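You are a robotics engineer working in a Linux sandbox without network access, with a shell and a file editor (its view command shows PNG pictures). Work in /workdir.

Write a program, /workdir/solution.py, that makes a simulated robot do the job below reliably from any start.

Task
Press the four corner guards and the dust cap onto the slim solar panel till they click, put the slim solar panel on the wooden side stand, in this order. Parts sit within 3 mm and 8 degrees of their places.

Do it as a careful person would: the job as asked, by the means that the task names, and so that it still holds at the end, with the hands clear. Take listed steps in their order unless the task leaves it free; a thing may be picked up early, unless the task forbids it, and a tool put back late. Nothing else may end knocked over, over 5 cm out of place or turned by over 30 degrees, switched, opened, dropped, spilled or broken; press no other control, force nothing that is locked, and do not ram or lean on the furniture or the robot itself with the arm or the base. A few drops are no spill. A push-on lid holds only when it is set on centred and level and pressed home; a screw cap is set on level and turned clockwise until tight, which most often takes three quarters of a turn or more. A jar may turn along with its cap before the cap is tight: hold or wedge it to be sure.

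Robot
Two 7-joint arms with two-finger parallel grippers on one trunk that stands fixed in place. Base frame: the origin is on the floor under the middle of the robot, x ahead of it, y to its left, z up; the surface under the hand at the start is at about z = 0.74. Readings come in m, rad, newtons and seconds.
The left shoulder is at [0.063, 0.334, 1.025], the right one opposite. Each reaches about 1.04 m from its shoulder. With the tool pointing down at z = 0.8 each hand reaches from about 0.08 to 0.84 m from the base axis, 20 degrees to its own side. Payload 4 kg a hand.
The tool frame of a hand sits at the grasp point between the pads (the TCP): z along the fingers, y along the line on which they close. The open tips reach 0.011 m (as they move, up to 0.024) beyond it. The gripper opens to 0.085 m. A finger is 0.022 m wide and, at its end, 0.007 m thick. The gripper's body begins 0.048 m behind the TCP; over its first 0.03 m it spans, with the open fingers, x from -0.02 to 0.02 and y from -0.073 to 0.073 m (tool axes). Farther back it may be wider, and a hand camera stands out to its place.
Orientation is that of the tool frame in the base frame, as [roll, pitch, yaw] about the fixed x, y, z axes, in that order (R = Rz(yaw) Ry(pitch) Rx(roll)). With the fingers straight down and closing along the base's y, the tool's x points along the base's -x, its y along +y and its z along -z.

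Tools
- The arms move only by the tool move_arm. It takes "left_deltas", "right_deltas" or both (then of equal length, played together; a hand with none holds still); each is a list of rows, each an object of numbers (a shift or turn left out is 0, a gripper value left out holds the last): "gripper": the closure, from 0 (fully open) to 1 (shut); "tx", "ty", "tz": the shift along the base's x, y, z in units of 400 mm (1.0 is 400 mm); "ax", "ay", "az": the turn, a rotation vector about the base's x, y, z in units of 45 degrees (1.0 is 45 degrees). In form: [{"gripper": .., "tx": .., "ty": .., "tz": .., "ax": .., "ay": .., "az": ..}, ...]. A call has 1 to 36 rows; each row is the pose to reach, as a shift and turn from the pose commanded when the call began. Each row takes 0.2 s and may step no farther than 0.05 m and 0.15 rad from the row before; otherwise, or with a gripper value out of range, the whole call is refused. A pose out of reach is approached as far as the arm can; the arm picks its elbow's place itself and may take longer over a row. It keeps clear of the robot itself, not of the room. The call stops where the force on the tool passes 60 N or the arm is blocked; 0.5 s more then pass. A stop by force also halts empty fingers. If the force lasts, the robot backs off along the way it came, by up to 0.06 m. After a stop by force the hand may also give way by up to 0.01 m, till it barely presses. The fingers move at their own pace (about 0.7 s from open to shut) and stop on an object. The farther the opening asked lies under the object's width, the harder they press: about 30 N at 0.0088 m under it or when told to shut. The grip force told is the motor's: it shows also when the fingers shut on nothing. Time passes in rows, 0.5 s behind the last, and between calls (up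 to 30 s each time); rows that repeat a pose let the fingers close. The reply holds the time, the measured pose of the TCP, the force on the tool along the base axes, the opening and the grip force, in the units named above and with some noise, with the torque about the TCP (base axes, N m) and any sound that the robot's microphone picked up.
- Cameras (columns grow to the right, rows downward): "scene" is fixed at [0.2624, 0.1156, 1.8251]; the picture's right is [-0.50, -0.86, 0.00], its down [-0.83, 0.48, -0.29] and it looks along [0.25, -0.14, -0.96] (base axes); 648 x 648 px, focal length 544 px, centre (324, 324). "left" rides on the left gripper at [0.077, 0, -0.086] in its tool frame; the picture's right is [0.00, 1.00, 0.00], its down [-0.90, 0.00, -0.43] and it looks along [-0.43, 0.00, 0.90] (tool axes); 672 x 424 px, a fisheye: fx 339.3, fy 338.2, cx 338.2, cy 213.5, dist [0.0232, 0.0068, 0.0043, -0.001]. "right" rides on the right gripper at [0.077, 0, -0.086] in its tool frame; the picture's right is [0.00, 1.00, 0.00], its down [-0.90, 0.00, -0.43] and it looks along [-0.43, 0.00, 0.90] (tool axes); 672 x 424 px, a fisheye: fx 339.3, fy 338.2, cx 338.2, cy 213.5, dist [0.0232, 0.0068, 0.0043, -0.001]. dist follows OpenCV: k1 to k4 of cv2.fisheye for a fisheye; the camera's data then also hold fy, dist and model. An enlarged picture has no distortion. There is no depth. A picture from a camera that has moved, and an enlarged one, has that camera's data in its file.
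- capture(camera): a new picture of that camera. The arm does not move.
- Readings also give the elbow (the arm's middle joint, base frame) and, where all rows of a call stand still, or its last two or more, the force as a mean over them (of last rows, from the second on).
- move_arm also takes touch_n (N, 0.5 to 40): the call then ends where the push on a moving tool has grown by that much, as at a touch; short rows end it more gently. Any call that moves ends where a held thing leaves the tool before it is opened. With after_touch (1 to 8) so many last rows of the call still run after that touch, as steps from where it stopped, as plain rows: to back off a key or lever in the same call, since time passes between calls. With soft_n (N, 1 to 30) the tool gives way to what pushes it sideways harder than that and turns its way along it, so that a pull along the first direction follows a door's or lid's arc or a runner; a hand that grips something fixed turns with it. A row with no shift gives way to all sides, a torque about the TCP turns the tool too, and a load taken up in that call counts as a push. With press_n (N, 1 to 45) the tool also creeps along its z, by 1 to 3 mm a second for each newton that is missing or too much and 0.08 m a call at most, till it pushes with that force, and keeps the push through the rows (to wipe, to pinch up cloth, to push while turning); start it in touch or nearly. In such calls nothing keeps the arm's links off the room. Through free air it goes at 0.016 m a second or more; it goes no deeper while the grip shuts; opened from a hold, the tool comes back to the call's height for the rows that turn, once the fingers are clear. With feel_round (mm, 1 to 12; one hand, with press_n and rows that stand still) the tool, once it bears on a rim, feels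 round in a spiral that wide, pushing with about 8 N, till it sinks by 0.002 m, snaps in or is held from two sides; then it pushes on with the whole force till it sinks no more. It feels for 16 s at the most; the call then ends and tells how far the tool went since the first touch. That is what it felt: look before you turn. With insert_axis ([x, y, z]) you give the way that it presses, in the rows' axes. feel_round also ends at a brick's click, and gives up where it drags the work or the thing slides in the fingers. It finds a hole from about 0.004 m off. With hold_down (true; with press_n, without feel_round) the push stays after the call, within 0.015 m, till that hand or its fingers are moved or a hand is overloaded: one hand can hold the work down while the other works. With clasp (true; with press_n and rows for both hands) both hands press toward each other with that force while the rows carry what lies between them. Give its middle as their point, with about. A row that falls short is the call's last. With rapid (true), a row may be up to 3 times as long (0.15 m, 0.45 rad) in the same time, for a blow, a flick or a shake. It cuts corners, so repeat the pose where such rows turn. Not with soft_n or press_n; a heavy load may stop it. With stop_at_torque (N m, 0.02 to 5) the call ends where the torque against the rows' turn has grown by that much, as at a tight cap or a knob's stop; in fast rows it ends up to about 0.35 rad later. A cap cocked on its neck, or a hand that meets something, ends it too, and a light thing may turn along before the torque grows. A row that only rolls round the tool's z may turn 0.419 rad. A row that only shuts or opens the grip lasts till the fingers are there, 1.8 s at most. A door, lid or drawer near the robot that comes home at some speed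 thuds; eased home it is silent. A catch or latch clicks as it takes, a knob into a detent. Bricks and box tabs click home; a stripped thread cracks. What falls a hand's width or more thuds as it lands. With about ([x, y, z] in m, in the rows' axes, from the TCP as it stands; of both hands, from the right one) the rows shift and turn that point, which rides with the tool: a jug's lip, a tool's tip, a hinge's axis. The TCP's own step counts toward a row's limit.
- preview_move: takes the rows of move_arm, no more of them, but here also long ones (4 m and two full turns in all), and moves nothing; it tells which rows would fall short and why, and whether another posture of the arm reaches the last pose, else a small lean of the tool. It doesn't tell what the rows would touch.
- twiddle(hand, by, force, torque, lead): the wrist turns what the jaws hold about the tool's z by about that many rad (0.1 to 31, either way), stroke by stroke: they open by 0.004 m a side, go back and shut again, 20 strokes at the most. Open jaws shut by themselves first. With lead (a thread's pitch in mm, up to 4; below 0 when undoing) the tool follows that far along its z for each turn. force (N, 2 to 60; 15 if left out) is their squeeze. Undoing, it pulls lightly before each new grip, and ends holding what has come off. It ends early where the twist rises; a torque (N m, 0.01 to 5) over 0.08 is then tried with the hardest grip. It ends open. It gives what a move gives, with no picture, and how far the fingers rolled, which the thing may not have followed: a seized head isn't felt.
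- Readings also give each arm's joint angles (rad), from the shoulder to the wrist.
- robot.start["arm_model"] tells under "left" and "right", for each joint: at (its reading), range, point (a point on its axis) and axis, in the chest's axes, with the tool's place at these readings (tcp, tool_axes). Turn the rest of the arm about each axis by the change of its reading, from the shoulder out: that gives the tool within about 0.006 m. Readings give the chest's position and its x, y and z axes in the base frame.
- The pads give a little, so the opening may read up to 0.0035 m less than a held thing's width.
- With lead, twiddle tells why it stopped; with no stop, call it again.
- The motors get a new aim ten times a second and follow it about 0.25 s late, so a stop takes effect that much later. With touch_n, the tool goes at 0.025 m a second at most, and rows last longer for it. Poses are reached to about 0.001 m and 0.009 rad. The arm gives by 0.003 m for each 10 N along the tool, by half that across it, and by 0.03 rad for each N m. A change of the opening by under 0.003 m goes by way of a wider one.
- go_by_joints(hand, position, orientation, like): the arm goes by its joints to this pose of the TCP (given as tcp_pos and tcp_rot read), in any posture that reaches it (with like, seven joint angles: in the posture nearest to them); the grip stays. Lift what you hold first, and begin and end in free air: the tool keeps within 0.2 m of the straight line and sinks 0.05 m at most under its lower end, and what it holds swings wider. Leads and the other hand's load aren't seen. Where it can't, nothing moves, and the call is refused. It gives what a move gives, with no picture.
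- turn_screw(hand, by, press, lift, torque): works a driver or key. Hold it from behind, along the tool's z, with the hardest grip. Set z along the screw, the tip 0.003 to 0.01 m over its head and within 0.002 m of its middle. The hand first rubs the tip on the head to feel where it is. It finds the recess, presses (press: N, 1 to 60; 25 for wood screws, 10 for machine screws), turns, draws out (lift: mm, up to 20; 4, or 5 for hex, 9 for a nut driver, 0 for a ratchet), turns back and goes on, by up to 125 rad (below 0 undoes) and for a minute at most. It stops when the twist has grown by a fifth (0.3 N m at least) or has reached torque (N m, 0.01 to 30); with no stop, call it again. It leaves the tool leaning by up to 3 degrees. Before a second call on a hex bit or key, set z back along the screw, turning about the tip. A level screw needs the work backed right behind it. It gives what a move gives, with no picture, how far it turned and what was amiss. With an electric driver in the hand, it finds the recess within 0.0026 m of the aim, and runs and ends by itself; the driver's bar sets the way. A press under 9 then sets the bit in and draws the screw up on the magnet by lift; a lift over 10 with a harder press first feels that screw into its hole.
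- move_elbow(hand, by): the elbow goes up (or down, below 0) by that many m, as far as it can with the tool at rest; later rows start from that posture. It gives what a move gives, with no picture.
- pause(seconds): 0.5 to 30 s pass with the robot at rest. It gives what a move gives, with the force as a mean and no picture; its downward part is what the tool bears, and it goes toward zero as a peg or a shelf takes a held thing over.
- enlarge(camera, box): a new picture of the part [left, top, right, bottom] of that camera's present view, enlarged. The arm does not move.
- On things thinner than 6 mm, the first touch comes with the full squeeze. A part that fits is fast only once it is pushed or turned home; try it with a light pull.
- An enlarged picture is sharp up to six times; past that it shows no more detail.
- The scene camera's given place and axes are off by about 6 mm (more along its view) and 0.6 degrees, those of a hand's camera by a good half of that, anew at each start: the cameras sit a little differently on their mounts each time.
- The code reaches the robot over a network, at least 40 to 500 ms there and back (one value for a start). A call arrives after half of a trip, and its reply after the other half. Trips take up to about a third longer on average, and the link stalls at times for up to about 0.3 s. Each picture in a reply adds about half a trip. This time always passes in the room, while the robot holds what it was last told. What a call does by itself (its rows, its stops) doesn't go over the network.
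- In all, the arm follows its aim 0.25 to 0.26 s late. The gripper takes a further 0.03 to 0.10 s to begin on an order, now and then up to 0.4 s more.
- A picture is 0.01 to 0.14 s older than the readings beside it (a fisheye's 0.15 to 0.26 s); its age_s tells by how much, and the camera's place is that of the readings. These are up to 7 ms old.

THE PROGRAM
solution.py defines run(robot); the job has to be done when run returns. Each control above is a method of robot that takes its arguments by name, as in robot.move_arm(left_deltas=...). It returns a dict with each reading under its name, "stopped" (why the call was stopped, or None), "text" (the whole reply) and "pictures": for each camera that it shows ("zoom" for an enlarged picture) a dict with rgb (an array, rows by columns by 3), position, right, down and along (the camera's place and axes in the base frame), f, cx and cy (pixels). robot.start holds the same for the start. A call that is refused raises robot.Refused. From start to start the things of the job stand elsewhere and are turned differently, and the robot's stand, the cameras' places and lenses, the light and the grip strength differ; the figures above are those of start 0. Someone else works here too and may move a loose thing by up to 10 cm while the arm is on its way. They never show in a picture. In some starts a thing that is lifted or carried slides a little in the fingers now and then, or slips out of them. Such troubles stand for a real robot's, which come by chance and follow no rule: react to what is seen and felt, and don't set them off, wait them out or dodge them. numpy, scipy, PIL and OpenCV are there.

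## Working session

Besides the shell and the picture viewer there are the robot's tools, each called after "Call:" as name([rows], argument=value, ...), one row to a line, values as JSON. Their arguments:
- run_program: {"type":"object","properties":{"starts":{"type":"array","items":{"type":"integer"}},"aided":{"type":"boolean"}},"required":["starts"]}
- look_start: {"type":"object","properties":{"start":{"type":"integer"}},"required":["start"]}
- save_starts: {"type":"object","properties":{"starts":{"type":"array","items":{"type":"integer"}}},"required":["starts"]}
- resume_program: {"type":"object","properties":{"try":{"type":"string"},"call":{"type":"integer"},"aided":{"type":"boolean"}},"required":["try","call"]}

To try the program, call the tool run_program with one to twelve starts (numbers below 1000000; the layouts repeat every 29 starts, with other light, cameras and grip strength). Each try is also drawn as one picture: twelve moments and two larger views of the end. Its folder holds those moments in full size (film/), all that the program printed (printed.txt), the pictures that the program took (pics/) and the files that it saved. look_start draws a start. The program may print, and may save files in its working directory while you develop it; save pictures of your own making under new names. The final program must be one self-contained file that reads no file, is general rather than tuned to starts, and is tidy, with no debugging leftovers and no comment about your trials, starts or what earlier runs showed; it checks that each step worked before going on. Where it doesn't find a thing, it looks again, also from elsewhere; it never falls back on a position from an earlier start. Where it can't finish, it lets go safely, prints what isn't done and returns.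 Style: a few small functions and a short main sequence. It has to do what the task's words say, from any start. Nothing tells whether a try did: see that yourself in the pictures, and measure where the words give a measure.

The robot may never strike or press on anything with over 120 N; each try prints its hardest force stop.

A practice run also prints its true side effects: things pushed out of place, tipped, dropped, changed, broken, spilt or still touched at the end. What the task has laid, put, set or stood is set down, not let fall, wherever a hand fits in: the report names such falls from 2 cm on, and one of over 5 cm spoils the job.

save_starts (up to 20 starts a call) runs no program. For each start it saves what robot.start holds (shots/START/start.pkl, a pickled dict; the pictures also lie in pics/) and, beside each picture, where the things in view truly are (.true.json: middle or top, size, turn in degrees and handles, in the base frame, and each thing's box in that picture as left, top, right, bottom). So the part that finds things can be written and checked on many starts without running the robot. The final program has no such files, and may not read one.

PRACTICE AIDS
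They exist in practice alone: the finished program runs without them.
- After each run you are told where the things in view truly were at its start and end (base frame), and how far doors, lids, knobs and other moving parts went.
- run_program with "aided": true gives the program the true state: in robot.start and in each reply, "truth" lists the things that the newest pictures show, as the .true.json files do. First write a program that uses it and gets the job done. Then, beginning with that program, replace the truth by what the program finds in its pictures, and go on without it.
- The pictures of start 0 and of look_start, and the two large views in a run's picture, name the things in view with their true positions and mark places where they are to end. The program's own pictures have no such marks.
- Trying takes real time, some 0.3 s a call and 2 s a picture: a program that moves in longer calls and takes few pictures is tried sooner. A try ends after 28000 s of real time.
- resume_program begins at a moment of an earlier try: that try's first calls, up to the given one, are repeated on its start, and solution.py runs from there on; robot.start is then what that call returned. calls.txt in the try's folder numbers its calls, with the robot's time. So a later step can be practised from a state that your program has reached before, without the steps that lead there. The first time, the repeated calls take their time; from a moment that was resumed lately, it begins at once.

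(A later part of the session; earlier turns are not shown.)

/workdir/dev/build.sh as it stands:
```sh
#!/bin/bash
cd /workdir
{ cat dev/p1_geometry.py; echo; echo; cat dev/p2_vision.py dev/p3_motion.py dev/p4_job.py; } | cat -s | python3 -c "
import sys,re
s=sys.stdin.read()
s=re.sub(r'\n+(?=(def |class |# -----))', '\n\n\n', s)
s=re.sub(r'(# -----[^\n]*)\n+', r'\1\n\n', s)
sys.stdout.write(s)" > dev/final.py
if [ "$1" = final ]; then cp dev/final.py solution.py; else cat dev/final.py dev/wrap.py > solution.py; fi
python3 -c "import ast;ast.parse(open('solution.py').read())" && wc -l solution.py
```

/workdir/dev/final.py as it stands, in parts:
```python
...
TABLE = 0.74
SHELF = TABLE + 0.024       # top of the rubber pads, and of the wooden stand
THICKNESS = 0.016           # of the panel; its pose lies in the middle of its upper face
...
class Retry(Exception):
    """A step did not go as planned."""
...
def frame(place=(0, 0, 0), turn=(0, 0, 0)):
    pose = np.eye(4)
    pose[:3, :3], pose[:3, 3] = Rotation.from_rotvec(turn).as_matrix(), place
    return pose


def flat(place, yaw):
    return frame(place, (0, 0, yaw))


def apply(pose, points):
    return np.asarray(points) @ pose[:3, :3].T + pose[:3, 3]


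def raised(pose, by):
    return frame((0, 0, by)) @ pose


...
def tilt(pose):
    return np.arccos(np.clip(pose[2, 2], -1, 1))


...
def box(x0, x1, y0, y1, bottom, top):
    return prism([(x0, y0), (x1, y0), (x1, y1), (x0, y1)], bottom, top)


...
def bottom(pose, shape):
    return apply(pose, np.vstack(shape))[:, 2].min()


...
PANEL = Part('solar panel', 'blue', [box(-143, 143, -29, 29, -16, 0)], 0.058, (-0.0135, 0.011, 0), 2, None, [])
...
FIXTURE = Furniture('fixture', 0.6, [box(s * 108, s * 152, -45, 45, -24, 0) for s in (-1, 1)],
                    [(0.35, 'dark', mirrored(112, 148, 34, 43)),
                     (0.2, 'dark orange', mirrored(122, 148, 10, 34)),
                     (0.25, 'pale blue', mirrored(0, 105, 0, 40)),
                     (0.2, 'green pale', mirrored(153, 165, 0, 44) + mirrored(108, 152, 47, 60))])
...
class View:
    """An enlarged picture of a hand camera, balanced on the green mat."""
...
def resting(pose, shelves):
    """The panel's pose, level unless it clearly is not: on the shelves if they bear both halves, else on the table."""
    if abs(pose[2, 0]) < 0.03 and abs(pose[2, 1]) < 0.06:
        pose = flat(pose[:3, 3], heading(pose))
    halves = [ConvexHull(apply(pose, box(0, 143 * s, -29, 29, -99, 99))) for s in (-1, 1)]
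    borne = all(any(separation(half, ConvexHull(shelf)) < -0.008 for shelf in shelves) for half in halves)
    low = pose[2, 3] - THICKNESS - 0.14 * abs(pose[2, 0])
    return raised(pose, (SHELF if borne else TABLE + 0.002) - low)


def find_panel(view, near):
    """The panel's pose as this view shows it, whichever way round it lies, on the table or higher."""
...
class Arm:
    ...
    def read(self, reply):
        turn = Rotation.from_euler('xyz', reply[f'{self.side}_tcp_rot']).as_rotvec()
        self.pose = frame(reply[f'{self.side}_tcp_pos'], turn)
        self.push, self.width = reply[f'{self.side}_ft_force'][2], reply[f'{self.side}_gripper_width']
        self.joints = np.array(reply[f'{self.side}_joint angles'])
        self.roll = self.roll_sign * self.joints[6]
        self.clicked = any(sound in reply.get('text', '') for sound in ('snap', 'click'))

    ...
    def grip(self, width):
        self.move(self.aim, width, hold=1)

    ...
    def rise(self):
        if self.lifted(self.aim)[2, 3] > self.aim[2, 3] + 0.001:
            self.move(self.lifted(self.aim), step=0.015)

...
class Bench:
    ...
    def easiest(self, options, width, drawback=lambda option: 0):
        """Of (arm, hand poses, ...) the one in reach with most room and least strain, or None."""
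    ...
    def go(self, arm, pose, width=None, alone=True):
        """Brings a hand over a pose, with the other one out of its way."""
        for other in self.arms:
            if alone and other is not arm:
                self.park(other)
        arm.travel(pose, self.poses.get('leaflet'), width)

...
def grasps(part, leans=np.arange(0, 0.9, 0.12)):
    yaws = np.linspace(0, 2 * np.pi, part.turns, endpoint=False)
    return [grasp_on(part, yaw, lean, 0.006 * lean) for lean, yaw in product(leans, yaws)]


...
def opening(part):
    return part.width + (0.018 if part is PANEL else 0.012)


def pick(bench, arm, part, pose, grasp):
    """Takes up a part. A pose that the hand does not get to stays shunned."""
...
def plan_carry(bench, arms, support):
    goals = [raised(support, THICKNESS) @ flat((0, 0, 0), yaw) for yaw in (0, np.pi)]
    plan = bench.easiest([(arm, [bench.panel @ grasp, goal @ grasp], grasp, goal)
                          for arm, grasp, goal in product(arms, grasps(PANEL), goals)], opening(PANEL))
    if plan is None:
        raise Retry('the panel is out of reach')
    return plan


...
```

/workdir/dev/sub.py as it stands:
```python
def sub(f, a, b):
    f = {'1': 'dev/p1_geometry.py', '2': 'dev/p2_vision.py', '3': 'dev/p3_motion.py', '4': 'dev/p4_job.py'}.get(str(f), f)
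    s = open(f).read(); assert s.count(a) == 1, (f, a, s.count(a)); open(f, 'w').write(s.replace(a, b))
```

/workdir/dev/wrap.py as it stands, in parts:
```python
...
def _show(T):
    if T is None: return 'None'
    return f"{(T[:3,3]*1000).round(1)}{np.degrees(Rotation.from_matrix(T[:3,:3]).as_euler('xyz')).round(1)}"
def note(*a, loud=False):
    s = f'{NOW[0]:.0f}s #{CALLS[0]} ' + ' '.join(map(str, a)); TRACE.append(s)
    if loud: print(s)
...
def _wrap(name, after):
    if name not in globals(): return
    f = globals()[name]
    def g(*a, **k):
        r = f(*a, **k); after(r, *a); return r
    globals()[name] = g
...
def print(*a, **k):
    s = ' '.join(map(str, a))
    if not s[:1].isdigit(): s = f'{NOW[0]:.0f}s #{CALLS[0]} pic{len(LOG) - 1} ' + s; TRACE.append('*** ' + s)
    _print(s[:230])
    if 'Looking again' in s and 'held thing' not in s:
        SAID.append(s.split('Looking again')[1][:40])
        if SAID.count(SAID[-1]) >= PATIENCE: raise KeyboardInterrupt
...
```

View /workdir/runs/038_start129/film.png

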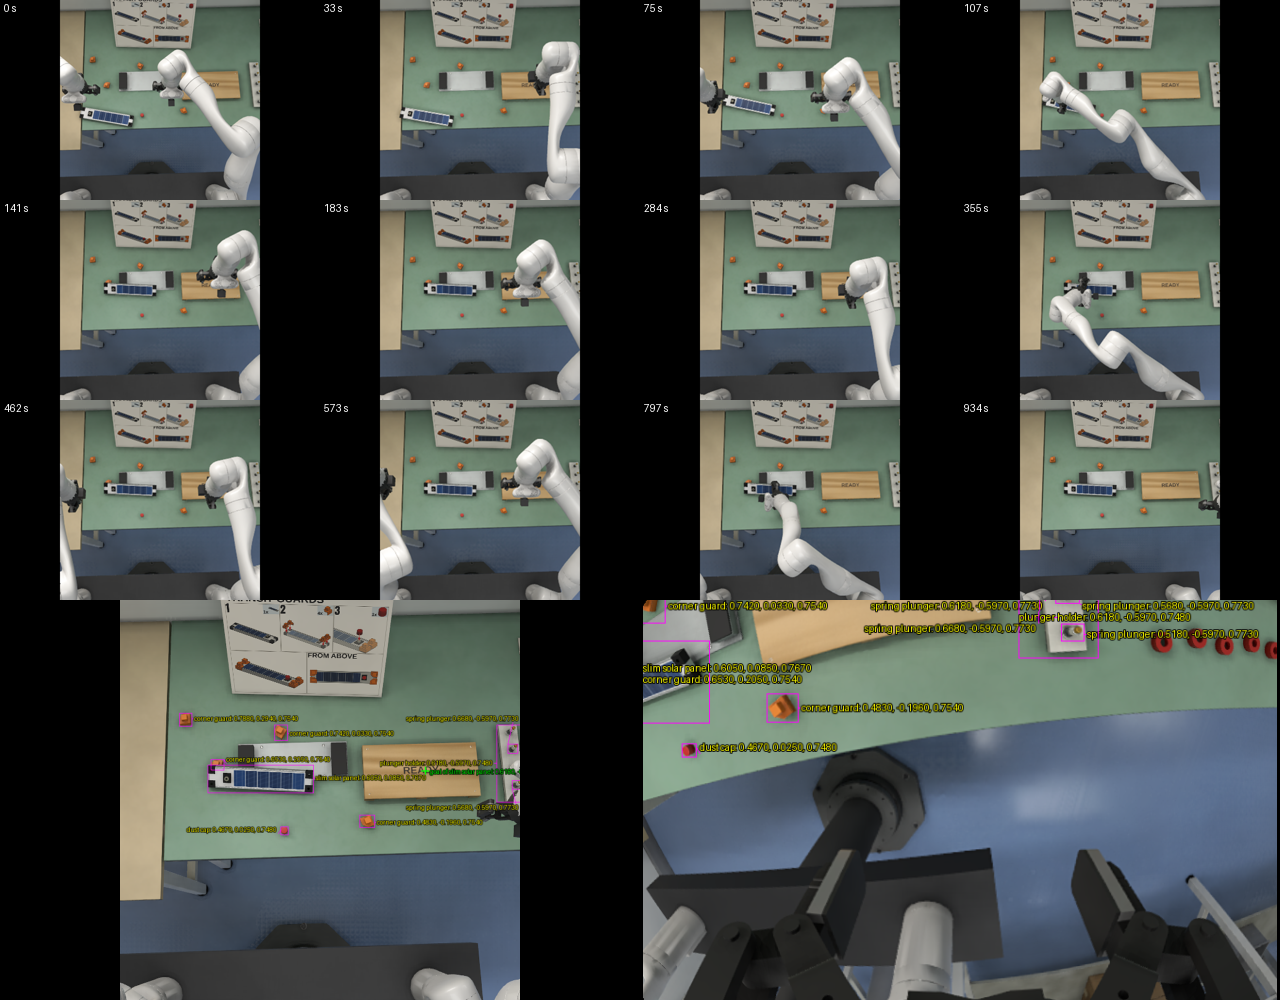

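```bash
cd /workdir && cat runs/038_start129/printed.txt | head -30; ls runs/038_start129/pics | grep png | tr '\n' ' '; ls runs/038_start129/film; cat dev/wrap.py; cat dev/resume.py; cat dev/logm.py; ls dev
```

```text
Looking again: the fingers met something on their way to the solar panel.
Looking again: the right arm stopped short: stopped in row 9 (right hand): the held thing left the tool; the commanded pose is now the measured one.
Looking again: the fingers met something on their way to the solar panel.
Looking again: the fingers met something on their way to the solar panel.
Looking again: the fingers met something on their way to the solar panel.
Looking again: the fingers met something on their way to the solar panel.
Looking again: the fingers met something on their way to the solar panel.
Looking again: the fingers met something on their way to the solar panel.
Looking again: the fingers met something on their way to the solar panel.
Looking again: the fingers met something on their way to the solar panel.
Looking again: the fingers met something on their way to the solar panel.
Looking again: the fingers met something on their way to the solar panel.
Looking again: the fingers met something on their way to the solar panel.
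Looking again: the fingers met something on their way to the solar panel.
Looking again: the fingers met something on their way to the solar panel.
Not done: 4 corner guards and 1 dust caps are still to be pressed on, and the panel is not seen to lie on the stand.
000_left.png 000_right.png 000_scene.png 006_zoom.png 007_zoom.png 012_zoom.png 013_zoom.png 017_zoom.png 020_zoom.png 035_zoom.png 036_zoom.png 041_zoom.png 042_zoom.png 046_zoom.png 049_zoom.png 068_zoom.png 069_zoom.png 074_zoom.png 075_zoom.png 079_zoom.png 081_zoom.png 095_zoom.png 096_zoom.png 100_zoom.png 101_zoom.png 105_zoom.png 107_zoom.png 122_zoom.png 123_zoom.png 127_zoom.png 128_zoom.png 132_zoom.png 134_zoom.png 146_zoom.png 147_zoom.png 151_zoom.png 152_zoom.png 155_zoom.png 157_zoom.png 171_zoom.png 172_zoom.png 175_zoom.png 176_zoom.png 180_zoom.png 182_zoom.png 196_zoom.png 197_zoom.png 201_zoom.png 202_zoom.png 205_zoom.png 207_zoom.png 220_zoom.png 221_zoom.png 225_zoom.png 226_zoom.png 229_zoom.png 231_zoom.png 243_zoom.png 244_zoom.png 248_zoom.png 249_zoom.png 252_zoom.png 254_zoom.png 268_zoom.png 269_zoom.png 273_zoom.png 274_zoom.png 277_zoom.png 279_zoom.png 291_zoom.png 292_zoom.png 295_zoom.png 296_zoom.png 300_zoom.png 302_zoom.png 316_zoom.png 317_zoom.png 320_zoom.png 321_zoom.png 324_zoom.png 326_zoom.png 338_zoom.png 339_zoom.png 342_zoom.png 343_zoom.png 347_zoom.png 349_zoom.png 362_zoom.png 363_zoom.png 367_zoom.png 368_zoom.png 371_zoom.png 373_zoom.png 00_0s.png
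01_33s.png
02_75s.png
03_107s.png
04_141s.png
05_183s.png
06_284s.png
07_355s.png
08_462s.png
09_573s.png
10_797s.png
11_934s.png


# ======== development wrapper
import pickle, traceback, time
np.set_printoptions(suppress=True, linewidth=200)
LOG, TRACE, NOW = [], [], [0.0]
def _show(T):
    if T is None: return 'None'
    return f"{(T[:3,3]*1000).round(1)}{np.degrees(Rotation.from_matrix(T[:3,:3]).as_euler('xyz')).round(1)}"
def note(*a, loud=False):
    s = f'{NOW[0]:.0f}s #{CALLS[0]} ' + ' '.join(map(str, a)); TRACE.append(s)
    if loud: print(s)
CALLS = [0]
class Proxy:
    def __init__(s, r): s.r = r; s.start = r.start; s.Refused = r.Refused
    def __getattr__(s, n):
        f = getattr(s.r, n)
        def g(**k):
            CALLS[0] += 1
            r = f(**k)
            NOW[0] = r.get('time_s', NOW[0])
            if n == 'move_arm':
                side = 'left' if 'left_deltas' in k else 'right'
                extra = [l[:150] for l in r['text'].split('\n') if not any(l.startswith(q) for q in ('left_', 'right_', 'chest', 'time')) and 'joints allow' not in l]
                note('   mv', side[0], len(k[side + '_deltas']), np.round(np.array(r[side + '_tcp_pos']) * 1000, 1), np.degrees(r[side + '_tcp_rot']).round(1), 'F', r[side + '_ft_force'], 'w', r[side + '_gripper_width'], r[side + '_grasp_force'], 'q', np.round(r[side + '_joint angles'], 1).tolist() if len(k[side + '_deltas']) > 5 else '', r['stopped'] or '', extra or '')
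            if n == 'go_by_joints': note('go_by_joints', k['hand'], r[k['hand'] + '_joint angles'], r['stopped'], loud=True)
            if 'truth' in r and n == 'enlarge': LAST[0] = r['truth']
            return r
        return g
LAST = [None]
_look = Arm.look
def look(self, points=None):
    v = _look(self, points)
    LOG.append(dict(tag=f'{len(LOG)} ' + ' '.join(f.name for f in traceback.extract_stack() if f.name in WATCH)[-22:], pic=dict(rgb=np.clip(v.rgb / self.balance, 0, 255).round().astype(np.uint8), f=v.f, cx=v.centre[0] + .5, cy=v.centre[1] + .5, position=v.given[:3, 3], right=v.given[:3, 0], down=v.given[:3, 1], along=v.given[:3, 2]), side=self.side, pose=self.pose, corr=self.correction, mount=self.mount, w=self.width, load=self.load and (self.load[0].name, self.load[1]), panel=BENCH[0].panel, parts=BENCH[0].pieces(STAND) if BENCH[0].panel is not None else [], truth=LAST[0], balance=self.balance))
    note('  look', len(LOG) - 1, 'f', round(v.f))
    return v
Arm.look = look
WATCH = 'survey calibrate locate_part locate_panel_end check_grasp bring_panel check_seat'.split()
BENCH = [None]
def _wrap(name, after):
    if name not in globals(): return
    f = globals()[name]
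    def g(*a, **k):
        r = f(*a, **k); after(r, *a); return r
    globals()[name] = g
_wrap('find_panel', lambda r, *a: note('find_panel', _show(r)))
_wrap('fit_panel', lambda r, *a: note(' fit_panel', _show(r[0]), round(r[1], 2)))
_wrap('find_pattern', lambda r, *a: len(a) < 6 and note(' pattern', _show(r[0]), round(float(r[1]), 2)))
for n in ('find_upright', 'find_tumbled'): _wrap(n, lambda r, s, p, n=n: note(n, p.name, _show(r[0]), round(r[1], 3), 'tilt', round(np.degrees(tilt(r[0]))), 'low', round(1000 * bottom(r[0], p.shape), 1)))
_wrap('fit_part', lambda r, s, p, q, f: abs(f[2] - 3) < .1 and note(' fit_part', ((inv(s[0][0].tool) @ (r[0] - q))[:3, 3] * 1000).round(1), round(r[1], 3), len(s[0][1])))
_wrap('set_aside', lambda r, b, a: note('set_aside', a.side, _show(a.pose)))
_draw = draw_away
def draw_away(b, a, e): note('draw_away', a.side, _show(e[0]), len(e), loud=True); _draw(b, a, e)
_feel = Arm.feel
def feel(self): _feel(self); note('feel', self.clicked, loud=True)
Arm.feel = feel
_wrap('camera_correction', lambda r, *a: note('correction', _show(r[0]), _show(r[1])))
_wrap('pick', lambda r, b, a, p, pose, g: note('picked', a.side, p.name, _show(pose), 'grasp', _show(g)))
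_wrap('press', lambda r, b, a, s: note('press', a.load[0].name, r, loud=not r))
_survey = Bench.survey
def survey(self, *a):
    BENCH[0] = self; _survey(self, *a); note('survey', [(p.name[:3], (q[:2] * 1000).round().tolist()) for p, q in self.loose])
Bench.survey = survey
_print = print
SAID, PATIENCE = [], 4
def print(*a, **k):
    s = ' '.join(map(str, a))
    if not s[:1].isdigit(): s = f'{NOW[0]:.0f}s #{CALLS[0]} pic{len(LOG) - 1} ' + s; TRACE.append('*** ' + s)
    _print(s[:230])
    if 'Looking again' in s and 'held thing' not in s:
        SAID.append(s.split('Looking again')[1][:40])
        if SAID.count(SAID[-1]) >= PATIENCE: raise KeyboardInterrupt
_run = run
def run(robot):
    try: _run(Proxy(robot))
    except KeyboardInterrupt: _print('aborted')
    except Exception: _print(traceback.format_exc()[-900:])
    finally:
        for l in LOG: l['pic']['rgb'] = cv2.imencode('.png', l['pic']['rgb'], [cv2.IMWRITE_PNG_COMPRESSION, 1])[1]
        pickle.dump(LOG, open('log.pkl', 'wb')); open('trace.txt', 'w').write('\n'.join(TRACE) + '\n')


# ======== resume harness
_run2 = run
def run(robot):
    class R:
        Refused = robot.Refused
        def __getattr__(s, n): return getattr(robot, n)
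    r = R()
    pics = {c: robot.capture(camera=c)['pictures'][c] for c in ('left', 'right')}
    r.start = dict(robot.pause(seconds=0.5)); r.start['pictures'] = pics
    r.start['arm_model'] = robot.start.get('arm_model') or {'left': {'at': [-0.78383, 0.68661, -1.63049, 1.49557, 0.68923, 1.66557, 2.35462], 'range': [[-3.05433, 3.05433], [-2.19911, 2.19911], [-3.05433, 3.05433], [0.03491, 2.53073], [-3.05433, 3.05433], [-2.04204, 2.04204], [-3.05433, 3.05433]], 'point': [[0.06, 0.33, -0.1284], [0.0562, 0.3338, 0.0], [0.1462, 0.4325, 0.1627], [0.2369, 0.5234, 0.3295], [0.3798, 0.3735, 0.3535], [0.4543, 0.2988, 0.3636], [0.4543, 0.2986, 0.1962]], 'axis': [[0.0, 0.0, -1.0], [-0.7059, 0.7083, 0.0], [0.449, 0.4475, 0.7734], [0.5889, 0.5028, -0.6327], [0.7039, -0.7038, 0.0958], [0.707, 0.7072, 0.0003], [0.0011, -0.0006, -1.0]], 'slides': [False, False, False, False, False, False, False], 'tcp': [0.4545, 0.2985, 0.0541], 'tool_axes': [[-1.0, -0.0016, -0.0011], [-0.0016, 1.0, -0.0006], [0.0011, -0.0006, -1.0]]}, 'right': {'at': [0.07086, 0.32899, -0.57544, 1.4001, 0.17785, 1.46416, 2.50141], 'range': [[-3.05433, 3.05433], [-2.19911, 2.19911], [-3.05433, 3.05433], [0.03491, 2.53073], [-3.05433, 3.05433], [-2.04204, 2.04204], [-3.05433, 3.05433]], 'point': [[0.06, -0.33, -0.1284], [0.0604, -0.3354, 0.0], [0.1286, -0.3369, 0.1991], [0.1928, -0.327, 0.3993], [0.3553, -0.198, 0.3782], [0.4397, -0.1349, 0.367], [0.4396, -0.1348, 0.1995]], 'axis': [[0.0, 0.0, 1.0], [-0.0708, 0.9975, 0.0], [-0.3223, -0.0229, -0.9463], [-0.5731, 0.8004, 0.1758], [-0.7972, -0.5942, 0.1064], [-0.5976, 0.8018, -0.0001], [-0.0001, 0.0001, 1.0]], 'slides': [False, False, False, False, False, False, False], 'tcp': [0.4396, -0.1348, 0.0575], 'tool_axes': [[-1.0, -0.0003, -0.0001], [-0.0003, 1.0, -0.0001], [0.0001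, -0.0001, -1.0]]}}
    _run2(r)
_survey2 = Bench.survey
def survey(self, attempt):
    _survey2(self, attempt)
    if attempt == 0:
        for part, place in list(self.loose):
            for seat in part.seats:
                if norm((self.panel @ seat)[:2, 3] - place[:2]) < 0.04: note('near a seat', place, loud=True)
        view = view_from_side(self, self.arms[0], self.panel, (165, 50))
        self.panel = find_panel(view, self.panel)
        c = among(view.colours(), 'orange red')
        for part in (GUARD, CAP):
            for seat in part.seats:
                if c[view.covered(placed(self.panel @ seat, part.shape), 0)].mean() > 0.7: self.mounted.append((part, seat))
        note('mounted', len(self.mounted), loud=True)
        _survey2(self, attempt)
Bench.survey = survey
import sys,pickle,cv2
from PIL import Image, ImageDraw
L=pickle.load(open(sys.argv[1],'rb')); out,cols,size=sys.argv[2],int(sys.argv[3]),int(sys.argv[4])
idx=[int(a) for a in sys.argv[5:]] or range(len(L))
dec=lambda a: a if a.ndim==3 else cv2.imdecode(a,1)
ims=[Image.fromarray(dec(L[i]['pic']['rgb'])) for i in idx]
ims=[i.resize((size,int(i.height*size/i.width)),Image.LANCZOS) if i.width!=size else i for i in ims]
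h=max(i.height for i in ims)
m=Image.new('RGB',(size*cols,h*((len(ims)+cols-1)//cols)))
for k,i in enumerate(ims):
    ImageDraw.Draw(i).text((3,3),f"{L[idx[k]]['tag']}",fill=(255,0,255))
    m.paste(i,(size*(k%cols),h*(k//cols)))
m.save(out)
ba0.py
base.py
bk3
bk4
build.sh
cmap.py
collect.py
core.py
drop.py
drop2.py
drop3.py
explore2.py
final.py
gfit0.py
good1.py
good2.py
good3.py
good4.py
good5.py
hug.py
lib.py
logm.py
mont.py
ortho0.py
over.py
p1_geometry.py
p2_vision.py
p3_motion.py
p4_job.py
press.py
resume.py
slips.py
sub.py
summ.py
t1.py
t10.py
t11.py
t12.py
t13.py
t14.py
t15.py
t15b.py
t16.py
t17.py
t18.py
t19.py
t2.py
t20.py
t21.py
t22.py
t23.py
t24.py
t25.py
t26.py
t27.py
t28.py
t29.py
t3.py
t30.py
t31.py
t4.py
t5.py
t6.py
t7.py
t8.py
t9.py
t_stand.py
wrap.py
```

```bash
cd /workdir && python3 -c "
from PIL import Image
ims=[Image.open(f'runs/038_start129/pics/{n}_zoom.png') for n in ('079','081','105')]
print([i.size for i in ims])
import glob
print(sorted(glob.glob('runs/038_start129/pics/1*_zoom.png')))
W=max(i.size[0] for i in ims);H=sum(i.size[1] for i in ims)
o=Image.new('RGB',(W,H));y=0
for i in ims:o.paste(i,(0,y));y+=i.size[1]
o.save('v/a.png')"
```

```text
[(672, 672), (672, 672), (672, 672)]
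['runs/038_start129/pics/100_zoom.png', 'runs/038_start129/pics/101_zoom.png', 'runs/038_start129/pics/105_zoom.png', 'runs/038_start129/pics/107_zoom.png', 'runs/038_start129/pics/122_zoom.png', 'runs/038_start129/pics/123_zoom.png', 'runs/038_start129/pics/127_zoom.png', 'runs/038_start129/pics/128_zoom.png', 'runs/038_start129/pics/132_zoom.png', 'runs/038_start129/pics/134_zoom.png', 'runs/038_start129/pics/146_zoom.png', 'runs/038_start129/pics/147_zoom.png', 'runs/038_start129/pics/151_zoom.png', 'runs/038_start129/pics/152_zoom.png', 'runs/038_start129/pics/155_zoom.png', 'runs/038_start129/pics/157_zoom.png', 'runs/038_start129/pics/171_zoom.png', 'runs/038_start129/pics/172_zoom.png', 'runs/038_start129/pics/175_zoom.png', 'runs/038_start129/pics/176_zoom.png', 'runs/038_start129/pics/180_zoom.png', 'runs/038_start129/pics/182_zoom.png', 'runs/038_start129/pics/196_zoom.png', 'runs/038_start129/pics/197_zoom.png']
```

View /workdir/v/a.png

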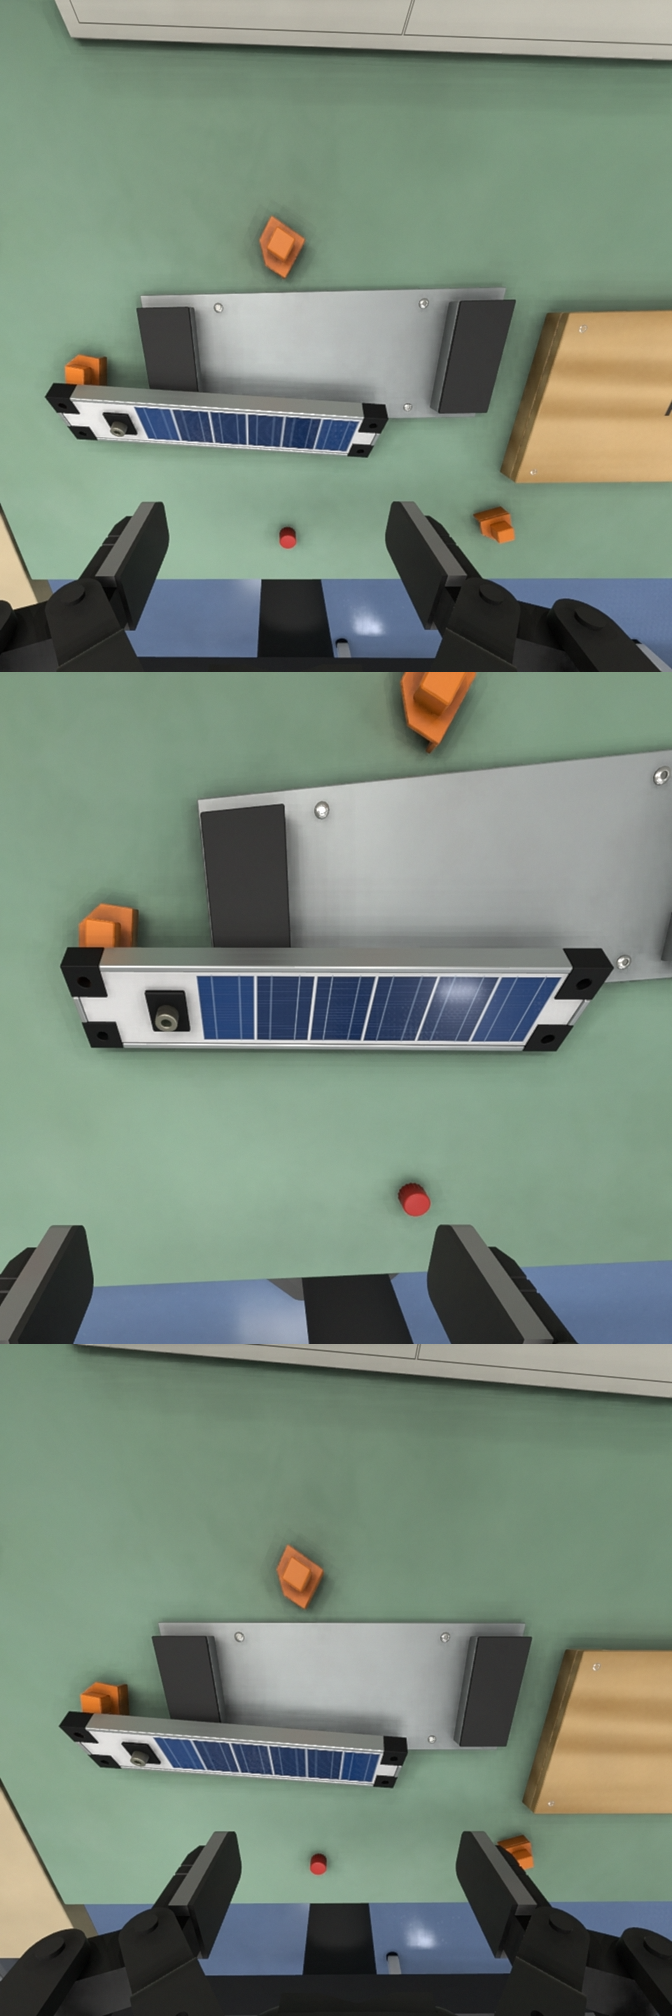

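```bash
cd /workdir && cat dev/drop3.py; cat dev/sub.py; cat runs/038_start129/pics/081_zoom.json; cat dev/slips.py; ls runs | tail -30; sed -n 44,50p runs/038_start129/calls.txt
```

```text
# ======== practice harness: stands guards upside down and next to each other, then does the real job
RNG = np.random.default_rng(int(time.time()) % 1000)
_assemble, MESSED = assemble, []
_wrap('locate_part', lambda r, b, a, p, q: (r[0] is None or tilt(r[0]) > 0.1) and note('TILT', p.name, r[0] is not None and (round(np.degrees(tilt(r[0]))), (r[0][:3, 3] * 1000).round().tolist()), loud=True))
def turn_to(bench, pose, spot, angle, hold, leans, yaws=None):
    P = UPTURNED_GUARD._replace(hold=(hold, 0, 0))
    st = frame(turn=(0, angle, 0)); st = raised(st, -bottom(st, P.shape))
    def ok(h): 
        return bottom(h, gripper_shape(0.0294) + WRIST_SHAPE) > TABLE + 0.0015
    opts = []
    for lean, side, d, yaw in product(leans, (0, np.pi), (0.002,), yaws if yaws is not None else np.arange(12) * np.pi / 6):
        g = grasp_on(P, side, lean, d)
        if abs((pose @ g)[2, 1]) > 0.1: continue
        goal = flat(spot, yaw) @ st
        if ok(pose @ g) and ok(goal @ g):
            opts += [(a, [pose @ g, goal @ g], g, goal) for a in bench.arms]
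    plan = bench.easiest(opts, opening(P))
    if plan is None: note('no flip', len(opts), loud=True); return None
    pick(bench, plan[0], P, pose, plan[2]); set_down(bench, plan[0], plan[3])
    return plan[0]
def take(bench, entry):
    bench.loose = [e for e in bench.loose if e is not entry]
    arm = min(bench.arms, key=lambda a: norm(a.shoulder - entry[1]))
    return arm, locate_part(bench, arm, entry[0], entry[1])[0]
def assemble(bench):
    if MESSED: return _assemble(bench)
    MESSED.append(1)
    bring_panel(bench, FIXTURE)
    for arm in bench.arms: calibrate(bench, arm)
    guards = sorted([e for e in bench.loose if e[0] is GUARD], key=lambda e: e[1][0])
    for entry in guards[:FLIPS]:
        arm, pose = take(bench, entry)
        spot = bench.free_spot()
        if not turn_to(bench, pose, spot, np.pi / 2, 0.011, np.r_[0.6, 0.7, 0.8, 0.9, 1, -0.6, -0.7, -0.8, -0.9, -1]): bench.loose.append(entry); continue
        arm, pose = take(bench, (GUARD, spot))
        if pose is not None and abs(tilt(pose) - 1.9) < 0.4:
            turn_to(bench, pose, spot, np.pi, 0.015, np.r_[2.2:2.9:0.1, -2.9:-2.2:0.1])
        bench.loose.append((GUARD, spot))
    rest = guards[FLIPS:] + [e for e in bench.loose if e[0] is CAP]
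    if PAIR:
        a, b = (rest[0], rest[1]) if PAIR == 1 else (rest[0], rest[-1])
        arm, target = take(bench, a)
        arm, pose = take(bench, b)
        way = RNG.uniform(0, 6.3)
        for d in np.arange(0.02, 0.05, 0.0005):
            goal = flat(target[:3, 3] + d * np.array([np.cos(way), np.sin(way), 0]), heading(pose))
            if separation(ConvexHull(apply(goal, np.vstack(b[0].shape))), ConvexHull(apply(target, np.vstack(GUARD.shape)))) > 0.0008: break
        bench.loose.append((GUARD, target[:3, 3]))
        plan = bench.easiest([(m, [pose @ g, goal @ g], g) for g in grasps(b[0], [0, 0.24]) for m in bench.arms], opening(b[0]))
        if plan and goal[0, 3] < 0.72: pick(bench, plan[0], b[0], pose, plan[2]); set_down(bench, plan[0], goal)
    raise Retry('harness is done')
def sub(f, a, b):
    f = {'1': 'dev/p1_geometry.py', '2': 'dev/p2_vision.py', '3': 'dev/p3_motion.py', '4': 'dev/p4_job.py'}.get(str(f), f)
    s = open(f).read(); assert s.count(a) == 1, (f, a, s.count(a)); open(f, 'w').write(s.replace(a, b))
{"position": [0.6439, 0.1132, 1.049], "right": [-0.0796, -0.9962, -0.0345], "down": [-0.9177, 0.0597, 0.3928], "along": [-0.3892, 0.063, -0.919], "f": 490.9, "cx": 248.6, "cy": 474.2, "age_s": 0.201}import glob,re,numpy as np,os
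tot=0
for f in sorted(glob.glob('runs/*/trace.txt')):
    d=os.path.dirname(f); src=open(d+'/solution.py').read()
    if 'harness' in src: continue
    L=open(f).read().split('\n'); tot+=1
    prev=None; last=None
    for i,l in enumerate(L):
        if ' survey ' in l: prev=eval(l.split('survey ')[1])
        if ' picked ' in l: last=l.split('picked ')[1].split('[')[0]; t0=l.split()[0]
        if ' mv ' in l and 'held thing left' in l:
            p=np.array(l.split('[')[1].split(']')[0].split(),float); row=re.search(r'row (\d+)',l).group(1); n=l.split()[4]
            nxt=next((eval(m.split('survey ')[1]) for m in L[i:] if ' survey ' in m),None)
            if nxt is None or last is None: print(d,'no survey'); continue
            new=[q for k,q in nxt if all(np.hypot(*(np.array(q)-r))>12 for _,r in prev)]
            print(d[5:],last,'at',p.round(),f'row {row}/{n}','->',new,[round(float(np.hypot(*(np.array(q)-p[:2])))) for q in new])
print(tot)
036_start85
036_start89
036_start91
036_start93
036_start95
036_start98
037_start115
037_start116
037_start117
037_start118
037_start119
037_start120
037_start121
037_start122
037_start123
037_start124
037_start125
037_start126
038_start127
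038_start128
038_start129
038_start130
038_start131
038_start132
038_start133
038_start134
038_start135
038_start136
038_start137
038_start138
44 116.2 s move_arm
45 117.4 s move_arm
46 118.6 s move_arm
47 119.8 s move_arm
48 123.2 s move_arm
49 131.1 s move_arm
50 132.6 s move_arm
```

```bash
cd /workdir && cat > dev/t32.py <<'EOF'
import json, sys, types
exec(open('dev/final.py').read())
from PIL import Image
np.set_printoptions(suppress=True, linewidth=200)
def show(T): return f"{(T[:3,3]*1000).round(1)}{np.degrees(Rotation.from_matrix(T[:3,:3]).as_euler('xyz')).round(1)}"
def load(run, n, width=0.085):
    d = json.load(open(f'{run}/pics/{n}_zoom.json')); d['rgb'] = np.array(Image.open(f'{run}/pics/{n}_zoom.png').convert('RGB'))
    mount = frame((0.077, 0, -0.086)); mount[:3, :3] = Rotation.from_matrix(np.array([[0,1,0],[-0.9,0,-0.43],[-0.43,0,0.9]]).T).as_matrix()
    arm = types.SimpleNamespace(correction=np.eye(4), mount=mount, width=width, balance=np.ones(3, np.float32))
    return View(d, arm)
if __name__ == '__main__':
    for n in ('081', '107', '134', '157'):
        v = load('runs/038_start129', n)
        p = find_panel(v, flat((0.6, 0.085, 0.77), np.radians(85)))
        q = resting(p, [box(0, 1, 0, 1, 0, 1)])
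        print(n, show(p), 'middle', apply(p, (0, 0, -0.008)).round(4), 'bottom', round(bottom(p, PANEL.shape), 4), '| resting', show(q), 'bottom', round(bottom(q, PANEL.shape), 4))
EOF
python3 dev/t32.py
```

```text
081 [603.   82.6 768. ][-32.4  -0.5  85.3] middle [0.6072 0.0823 0.7612] bottom 0.7377 | resting [603.   82.6 759.3][-32.4  -0.5  85.3] bottom 0.7289
107 [603.2  82.3 768.5][-32.4  -0.6  85.3] middle [0.6075 0.082  0.7617] bottom 0.738 | resting [603.2  82.3 759.4][-32.4  -0.6  85.3] bottom 0.7289
134 [602.8  82.3 768. ][-32.3  -0.6  85.3] middle [0.607  0.0821 0.7612] bottom 0.7375 | resting [602.8  82.3 759.4][-32.3  -0.6  85.3] bottom 0.729
157 [603.4  82.3 768. ][-32.3  -0.5  85.3] middle [0.6077 0.082  0.7612] bottom 0.7376 | resting [603.4  82.3 759.3][-32.3  -0.5  85.3] bottom 0.7289
```

```bash
cd /workdir && grep -B7 -A9 'picked .* solar' runs/037_start120/trace.txt | cut -c1-200 | head -60; python3 dev/slips.py | grep -i -E 'solar|^[0-9]+$'
```

```text
306s #188 find_panel [608.9  49.9 779.8][ -1.4   0.2 -90. ]
310s #189    mv r 14 [609.1  50.6 833.9] [-180.     0.1   89.8] F [1.1, 0.4, 0.1] w 0.0762 0.2 q [0.5, 1.1, -0.4, 0.8, 0.4, 1.3, 0.8]  
312s #190    mv r 2 [609.5  49.5 808. ] [179.9   0.1  89.8] F [-0.1, -0.1, 1.1] w 0.0762 0.0 q   
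313s #191    mv r 1 [609.3  49.5 807.7] [179.9   0.1  89.8] F [-0.3, 0.5, 0.1] w 0.0762 0.1 q   
314s #192    mv r 5 [608.2  49.5 785.3] [-180.     0.1   89.8] F [0.7, 0.1, -1.2] w 0.0762 0.1 q   
317s #193    mv r 2 [608.6  49.2 785.6] [179.9   0.1  90. ] F [0.6, -0.2, 0.5] w 0.0584 27.8 q   
318s #194    mv r 2 [608.1  49.9 801.2] [179.9   0.1  90. ] F [1.0, 0.0, -1.7] w 0.0584 27.6 q   
318s #194 picked right solar panel [608.9  49.9 780. ][  0.   0. -90.] grasp [-0.   0.   5.5][180.   0. 180.]
321s #195    mv r 11 [ 566.2 -298.5  802. ] [179.9   0.1  90. ] F [-0.5, 0.4, -3.6] w 0.0584 27.9 q [-0.2, 0.8, -0.4, 1.6, 0.4, 0.8, 1.2]  
322s #196    mv r 1 [ 568.2 -296.3  800.5] [-180.     0.1   90. ] F [-0.2, -0.5, -2.8] w 0.0584 27.8 q   
323s #197    mv r 1 [ 568.2 -296.4  799.9] [179.9   0.1  90. ] F [-0.3, -0.5, -2.5] w 0.0584 27.7 q   
325s #198    mv r 7 [ 569.4 -295.9  785.7] [179.9   0.1  90. ] F [0.3, 0.4, -2.8] w 0.0584 27.0 q [-0.2, 0.8, -0.4, 1.6, 0.4, 0.8, 1.2] stopped in row 7 (right hand): the force on the tool changed by 
327s #199    mv r 2 [ 569.5 -295.9  785.8] [179.9   0.1  90. ] F [-0.5, -0.4, -0.5] w 0.0683 0.0 q   
328s #200    mv r 4 [ 569.  -295.6  832.6] [179.9   0.1  90. ] F [-0.1, 0.0, 0.8] w 0.0683 0.1 q   
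332s #201    mv r 14 [ 544.5 -296.3  942.1] [-179.8   -0.1    0.1] F [0.1, 0.2, 0.2] w 0.0854 0.0 q [0.0, 0.5, -0.1, 1.5, 0.0, 1.1, -0.1]  
332s #202   look 29 f 314
332s #202  pattern [ 568.1 -296.   764. ][  0.   0. -90.] 0.99
013_start45 left solar panel  at [529.  47. 801.] row 7/7 -> [] []
013_start45 right solar panel  at [524.  55. 800.] row 3/3 -> [] []
014_start40 left solar panel  at [602.  53. 801.] row 2/6 -> [] []
034_start107 right solar panel  at [ 619. -393.  805.] row 11/11 -> [] []
108
```

```bash
cd /workdir && python3 - <<'EOF'
exec(open('dev/sub.py').read())
sub(2, '''    """The panel's pose, level unless it clearly is not: on the shelves if they bear both halves, else on the table."""''',
       '''    """The panel's pose, level unless it clearly is not: on the shelves if they bear it, else touching the table."""''')
sub(2, '''    low = pose[2, 3] - THICKNESS - 0.14 * abs(pose[2, 0])
    return raised(pose, (SHELF if borne else TABLE + 0.002) - low)''',
'''    return raised(pose, (SHELF if borne and tilt(pose) < 0.2 else TABLE + 0.002) - bottom(pose, PANEL.shape))''')
sub(4, '''    goals = [raised(support, THICKNESS) @ flat((0, 0, 0), yaw) for yaw in (0, np.pi)]
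    plan = bench.easiest([(arm, [bench.panel @ grasp, goal @ grasp], grasp, goal)
                          for arm, grasp, goal in product(arms, grasps(PANEL), goals)], opening(PANEL))
''', '''    """The panel is best held in the middle; if it leans on something, less deeply, to keep clear of the table."""
    goals = [raised(support, THICKNESS) @ flat((0, 0, 0), yaw) for yaw in (0, np.pi)]
    ways = [frame((x, 0, 0.007 * abs(bench.panel[2, 1]))) @ grasp for x in (0, -0.025, 0.025) for grasp in grasps(PANEL)]
    plan = bench.easiest([(arm, [bench.panel @ grasp, goal @ grasp], grasp, goal)
                          for arm, grasp, goal in product(arms, ways, goals)], opening(PANEL),
                         lambda option: 100 * abs(option[2][0, 3]))
''')
EOF
cat > dev/dropp.py <<'EOF'


# ======== practice harness: lets the panel fall on its way, again and again
RNG = np.random.default_rng(int(time.time() * 1000) % 100000)
ATTEMPTS, PATIENCE = 60, 99
_bring, FALLS, TRIES = bring_panel, {'fixture': BARE, 'stand': FULL}, [0]
_wrap('resting', lambda r, *a: tilt(r) > 0.02 and note('  rests', _show(r), loud=True))
def bring_panel(bench, thing):
    TRIES[0] += 1
    if TRIES[0] > 5: raise KeyboardInterrupt
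    _bring(bench, thing)
    note('brought to', thing.name, 'in', TRIES[0], loud=True); TRIES[0] = 0
    if not FALLS[thing.name]:
        if thing is FIXTURE and not FULL: raise KeyboardInterrupt
        return
    FALLS[thing.name] -= 1
    support = bench.poses[thing.name]
    for _ in range(30):
        t, way = RNG.uniform(0.15, 0.7), RNG.uniform(1.2, 4.0)
        if thing is FIXTURE:
            target = frame(0.2 * t * np.array([np.cos(way), np.sin(way), 0])) @ support @ flat((0, 0, 0), t * RNG.uniform(-1.2, 1.2) * RNG.uniform() ** 2)
        else:
            t = RNG.uniform(0.15, 0.9)
            target = frame(t * (bench.poses['fixture'] - support)[:3, 3] + (RNG.uniform(-0.03, 0.02), 0, 0)) @ support @ flat((0, 0, 0), RNG.uniform(-0.2, 0.2))
        try: arm, _, grasp, goal = plan_carry(bench, bench.arms, target); break
        except Retry: pass
    pick(bench, arm, PANEL, bench.panel, grasp)
    bench.go(arm, goal @ grasp)
    arm.load = None
    arm.grip(0.085); arm.rise()
    note('FALL', _show(inv(support) @ goal), loud=True)
    raise Retry('harness')
EOF
dev/build.sh && echo "BARE, FULL = 7, 0" >> solution.py && cat dev/dropp.py >> solution.py && awk 'length>120' dev/final.py
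```

```text
1205 solution.py
    ways = [frame((x, 0, 0.007 * abs(bench.panel[2, 1]))) @ grasp for x in (0, -0.025, 0.025) for grasp in grasps(PANEL)]
```

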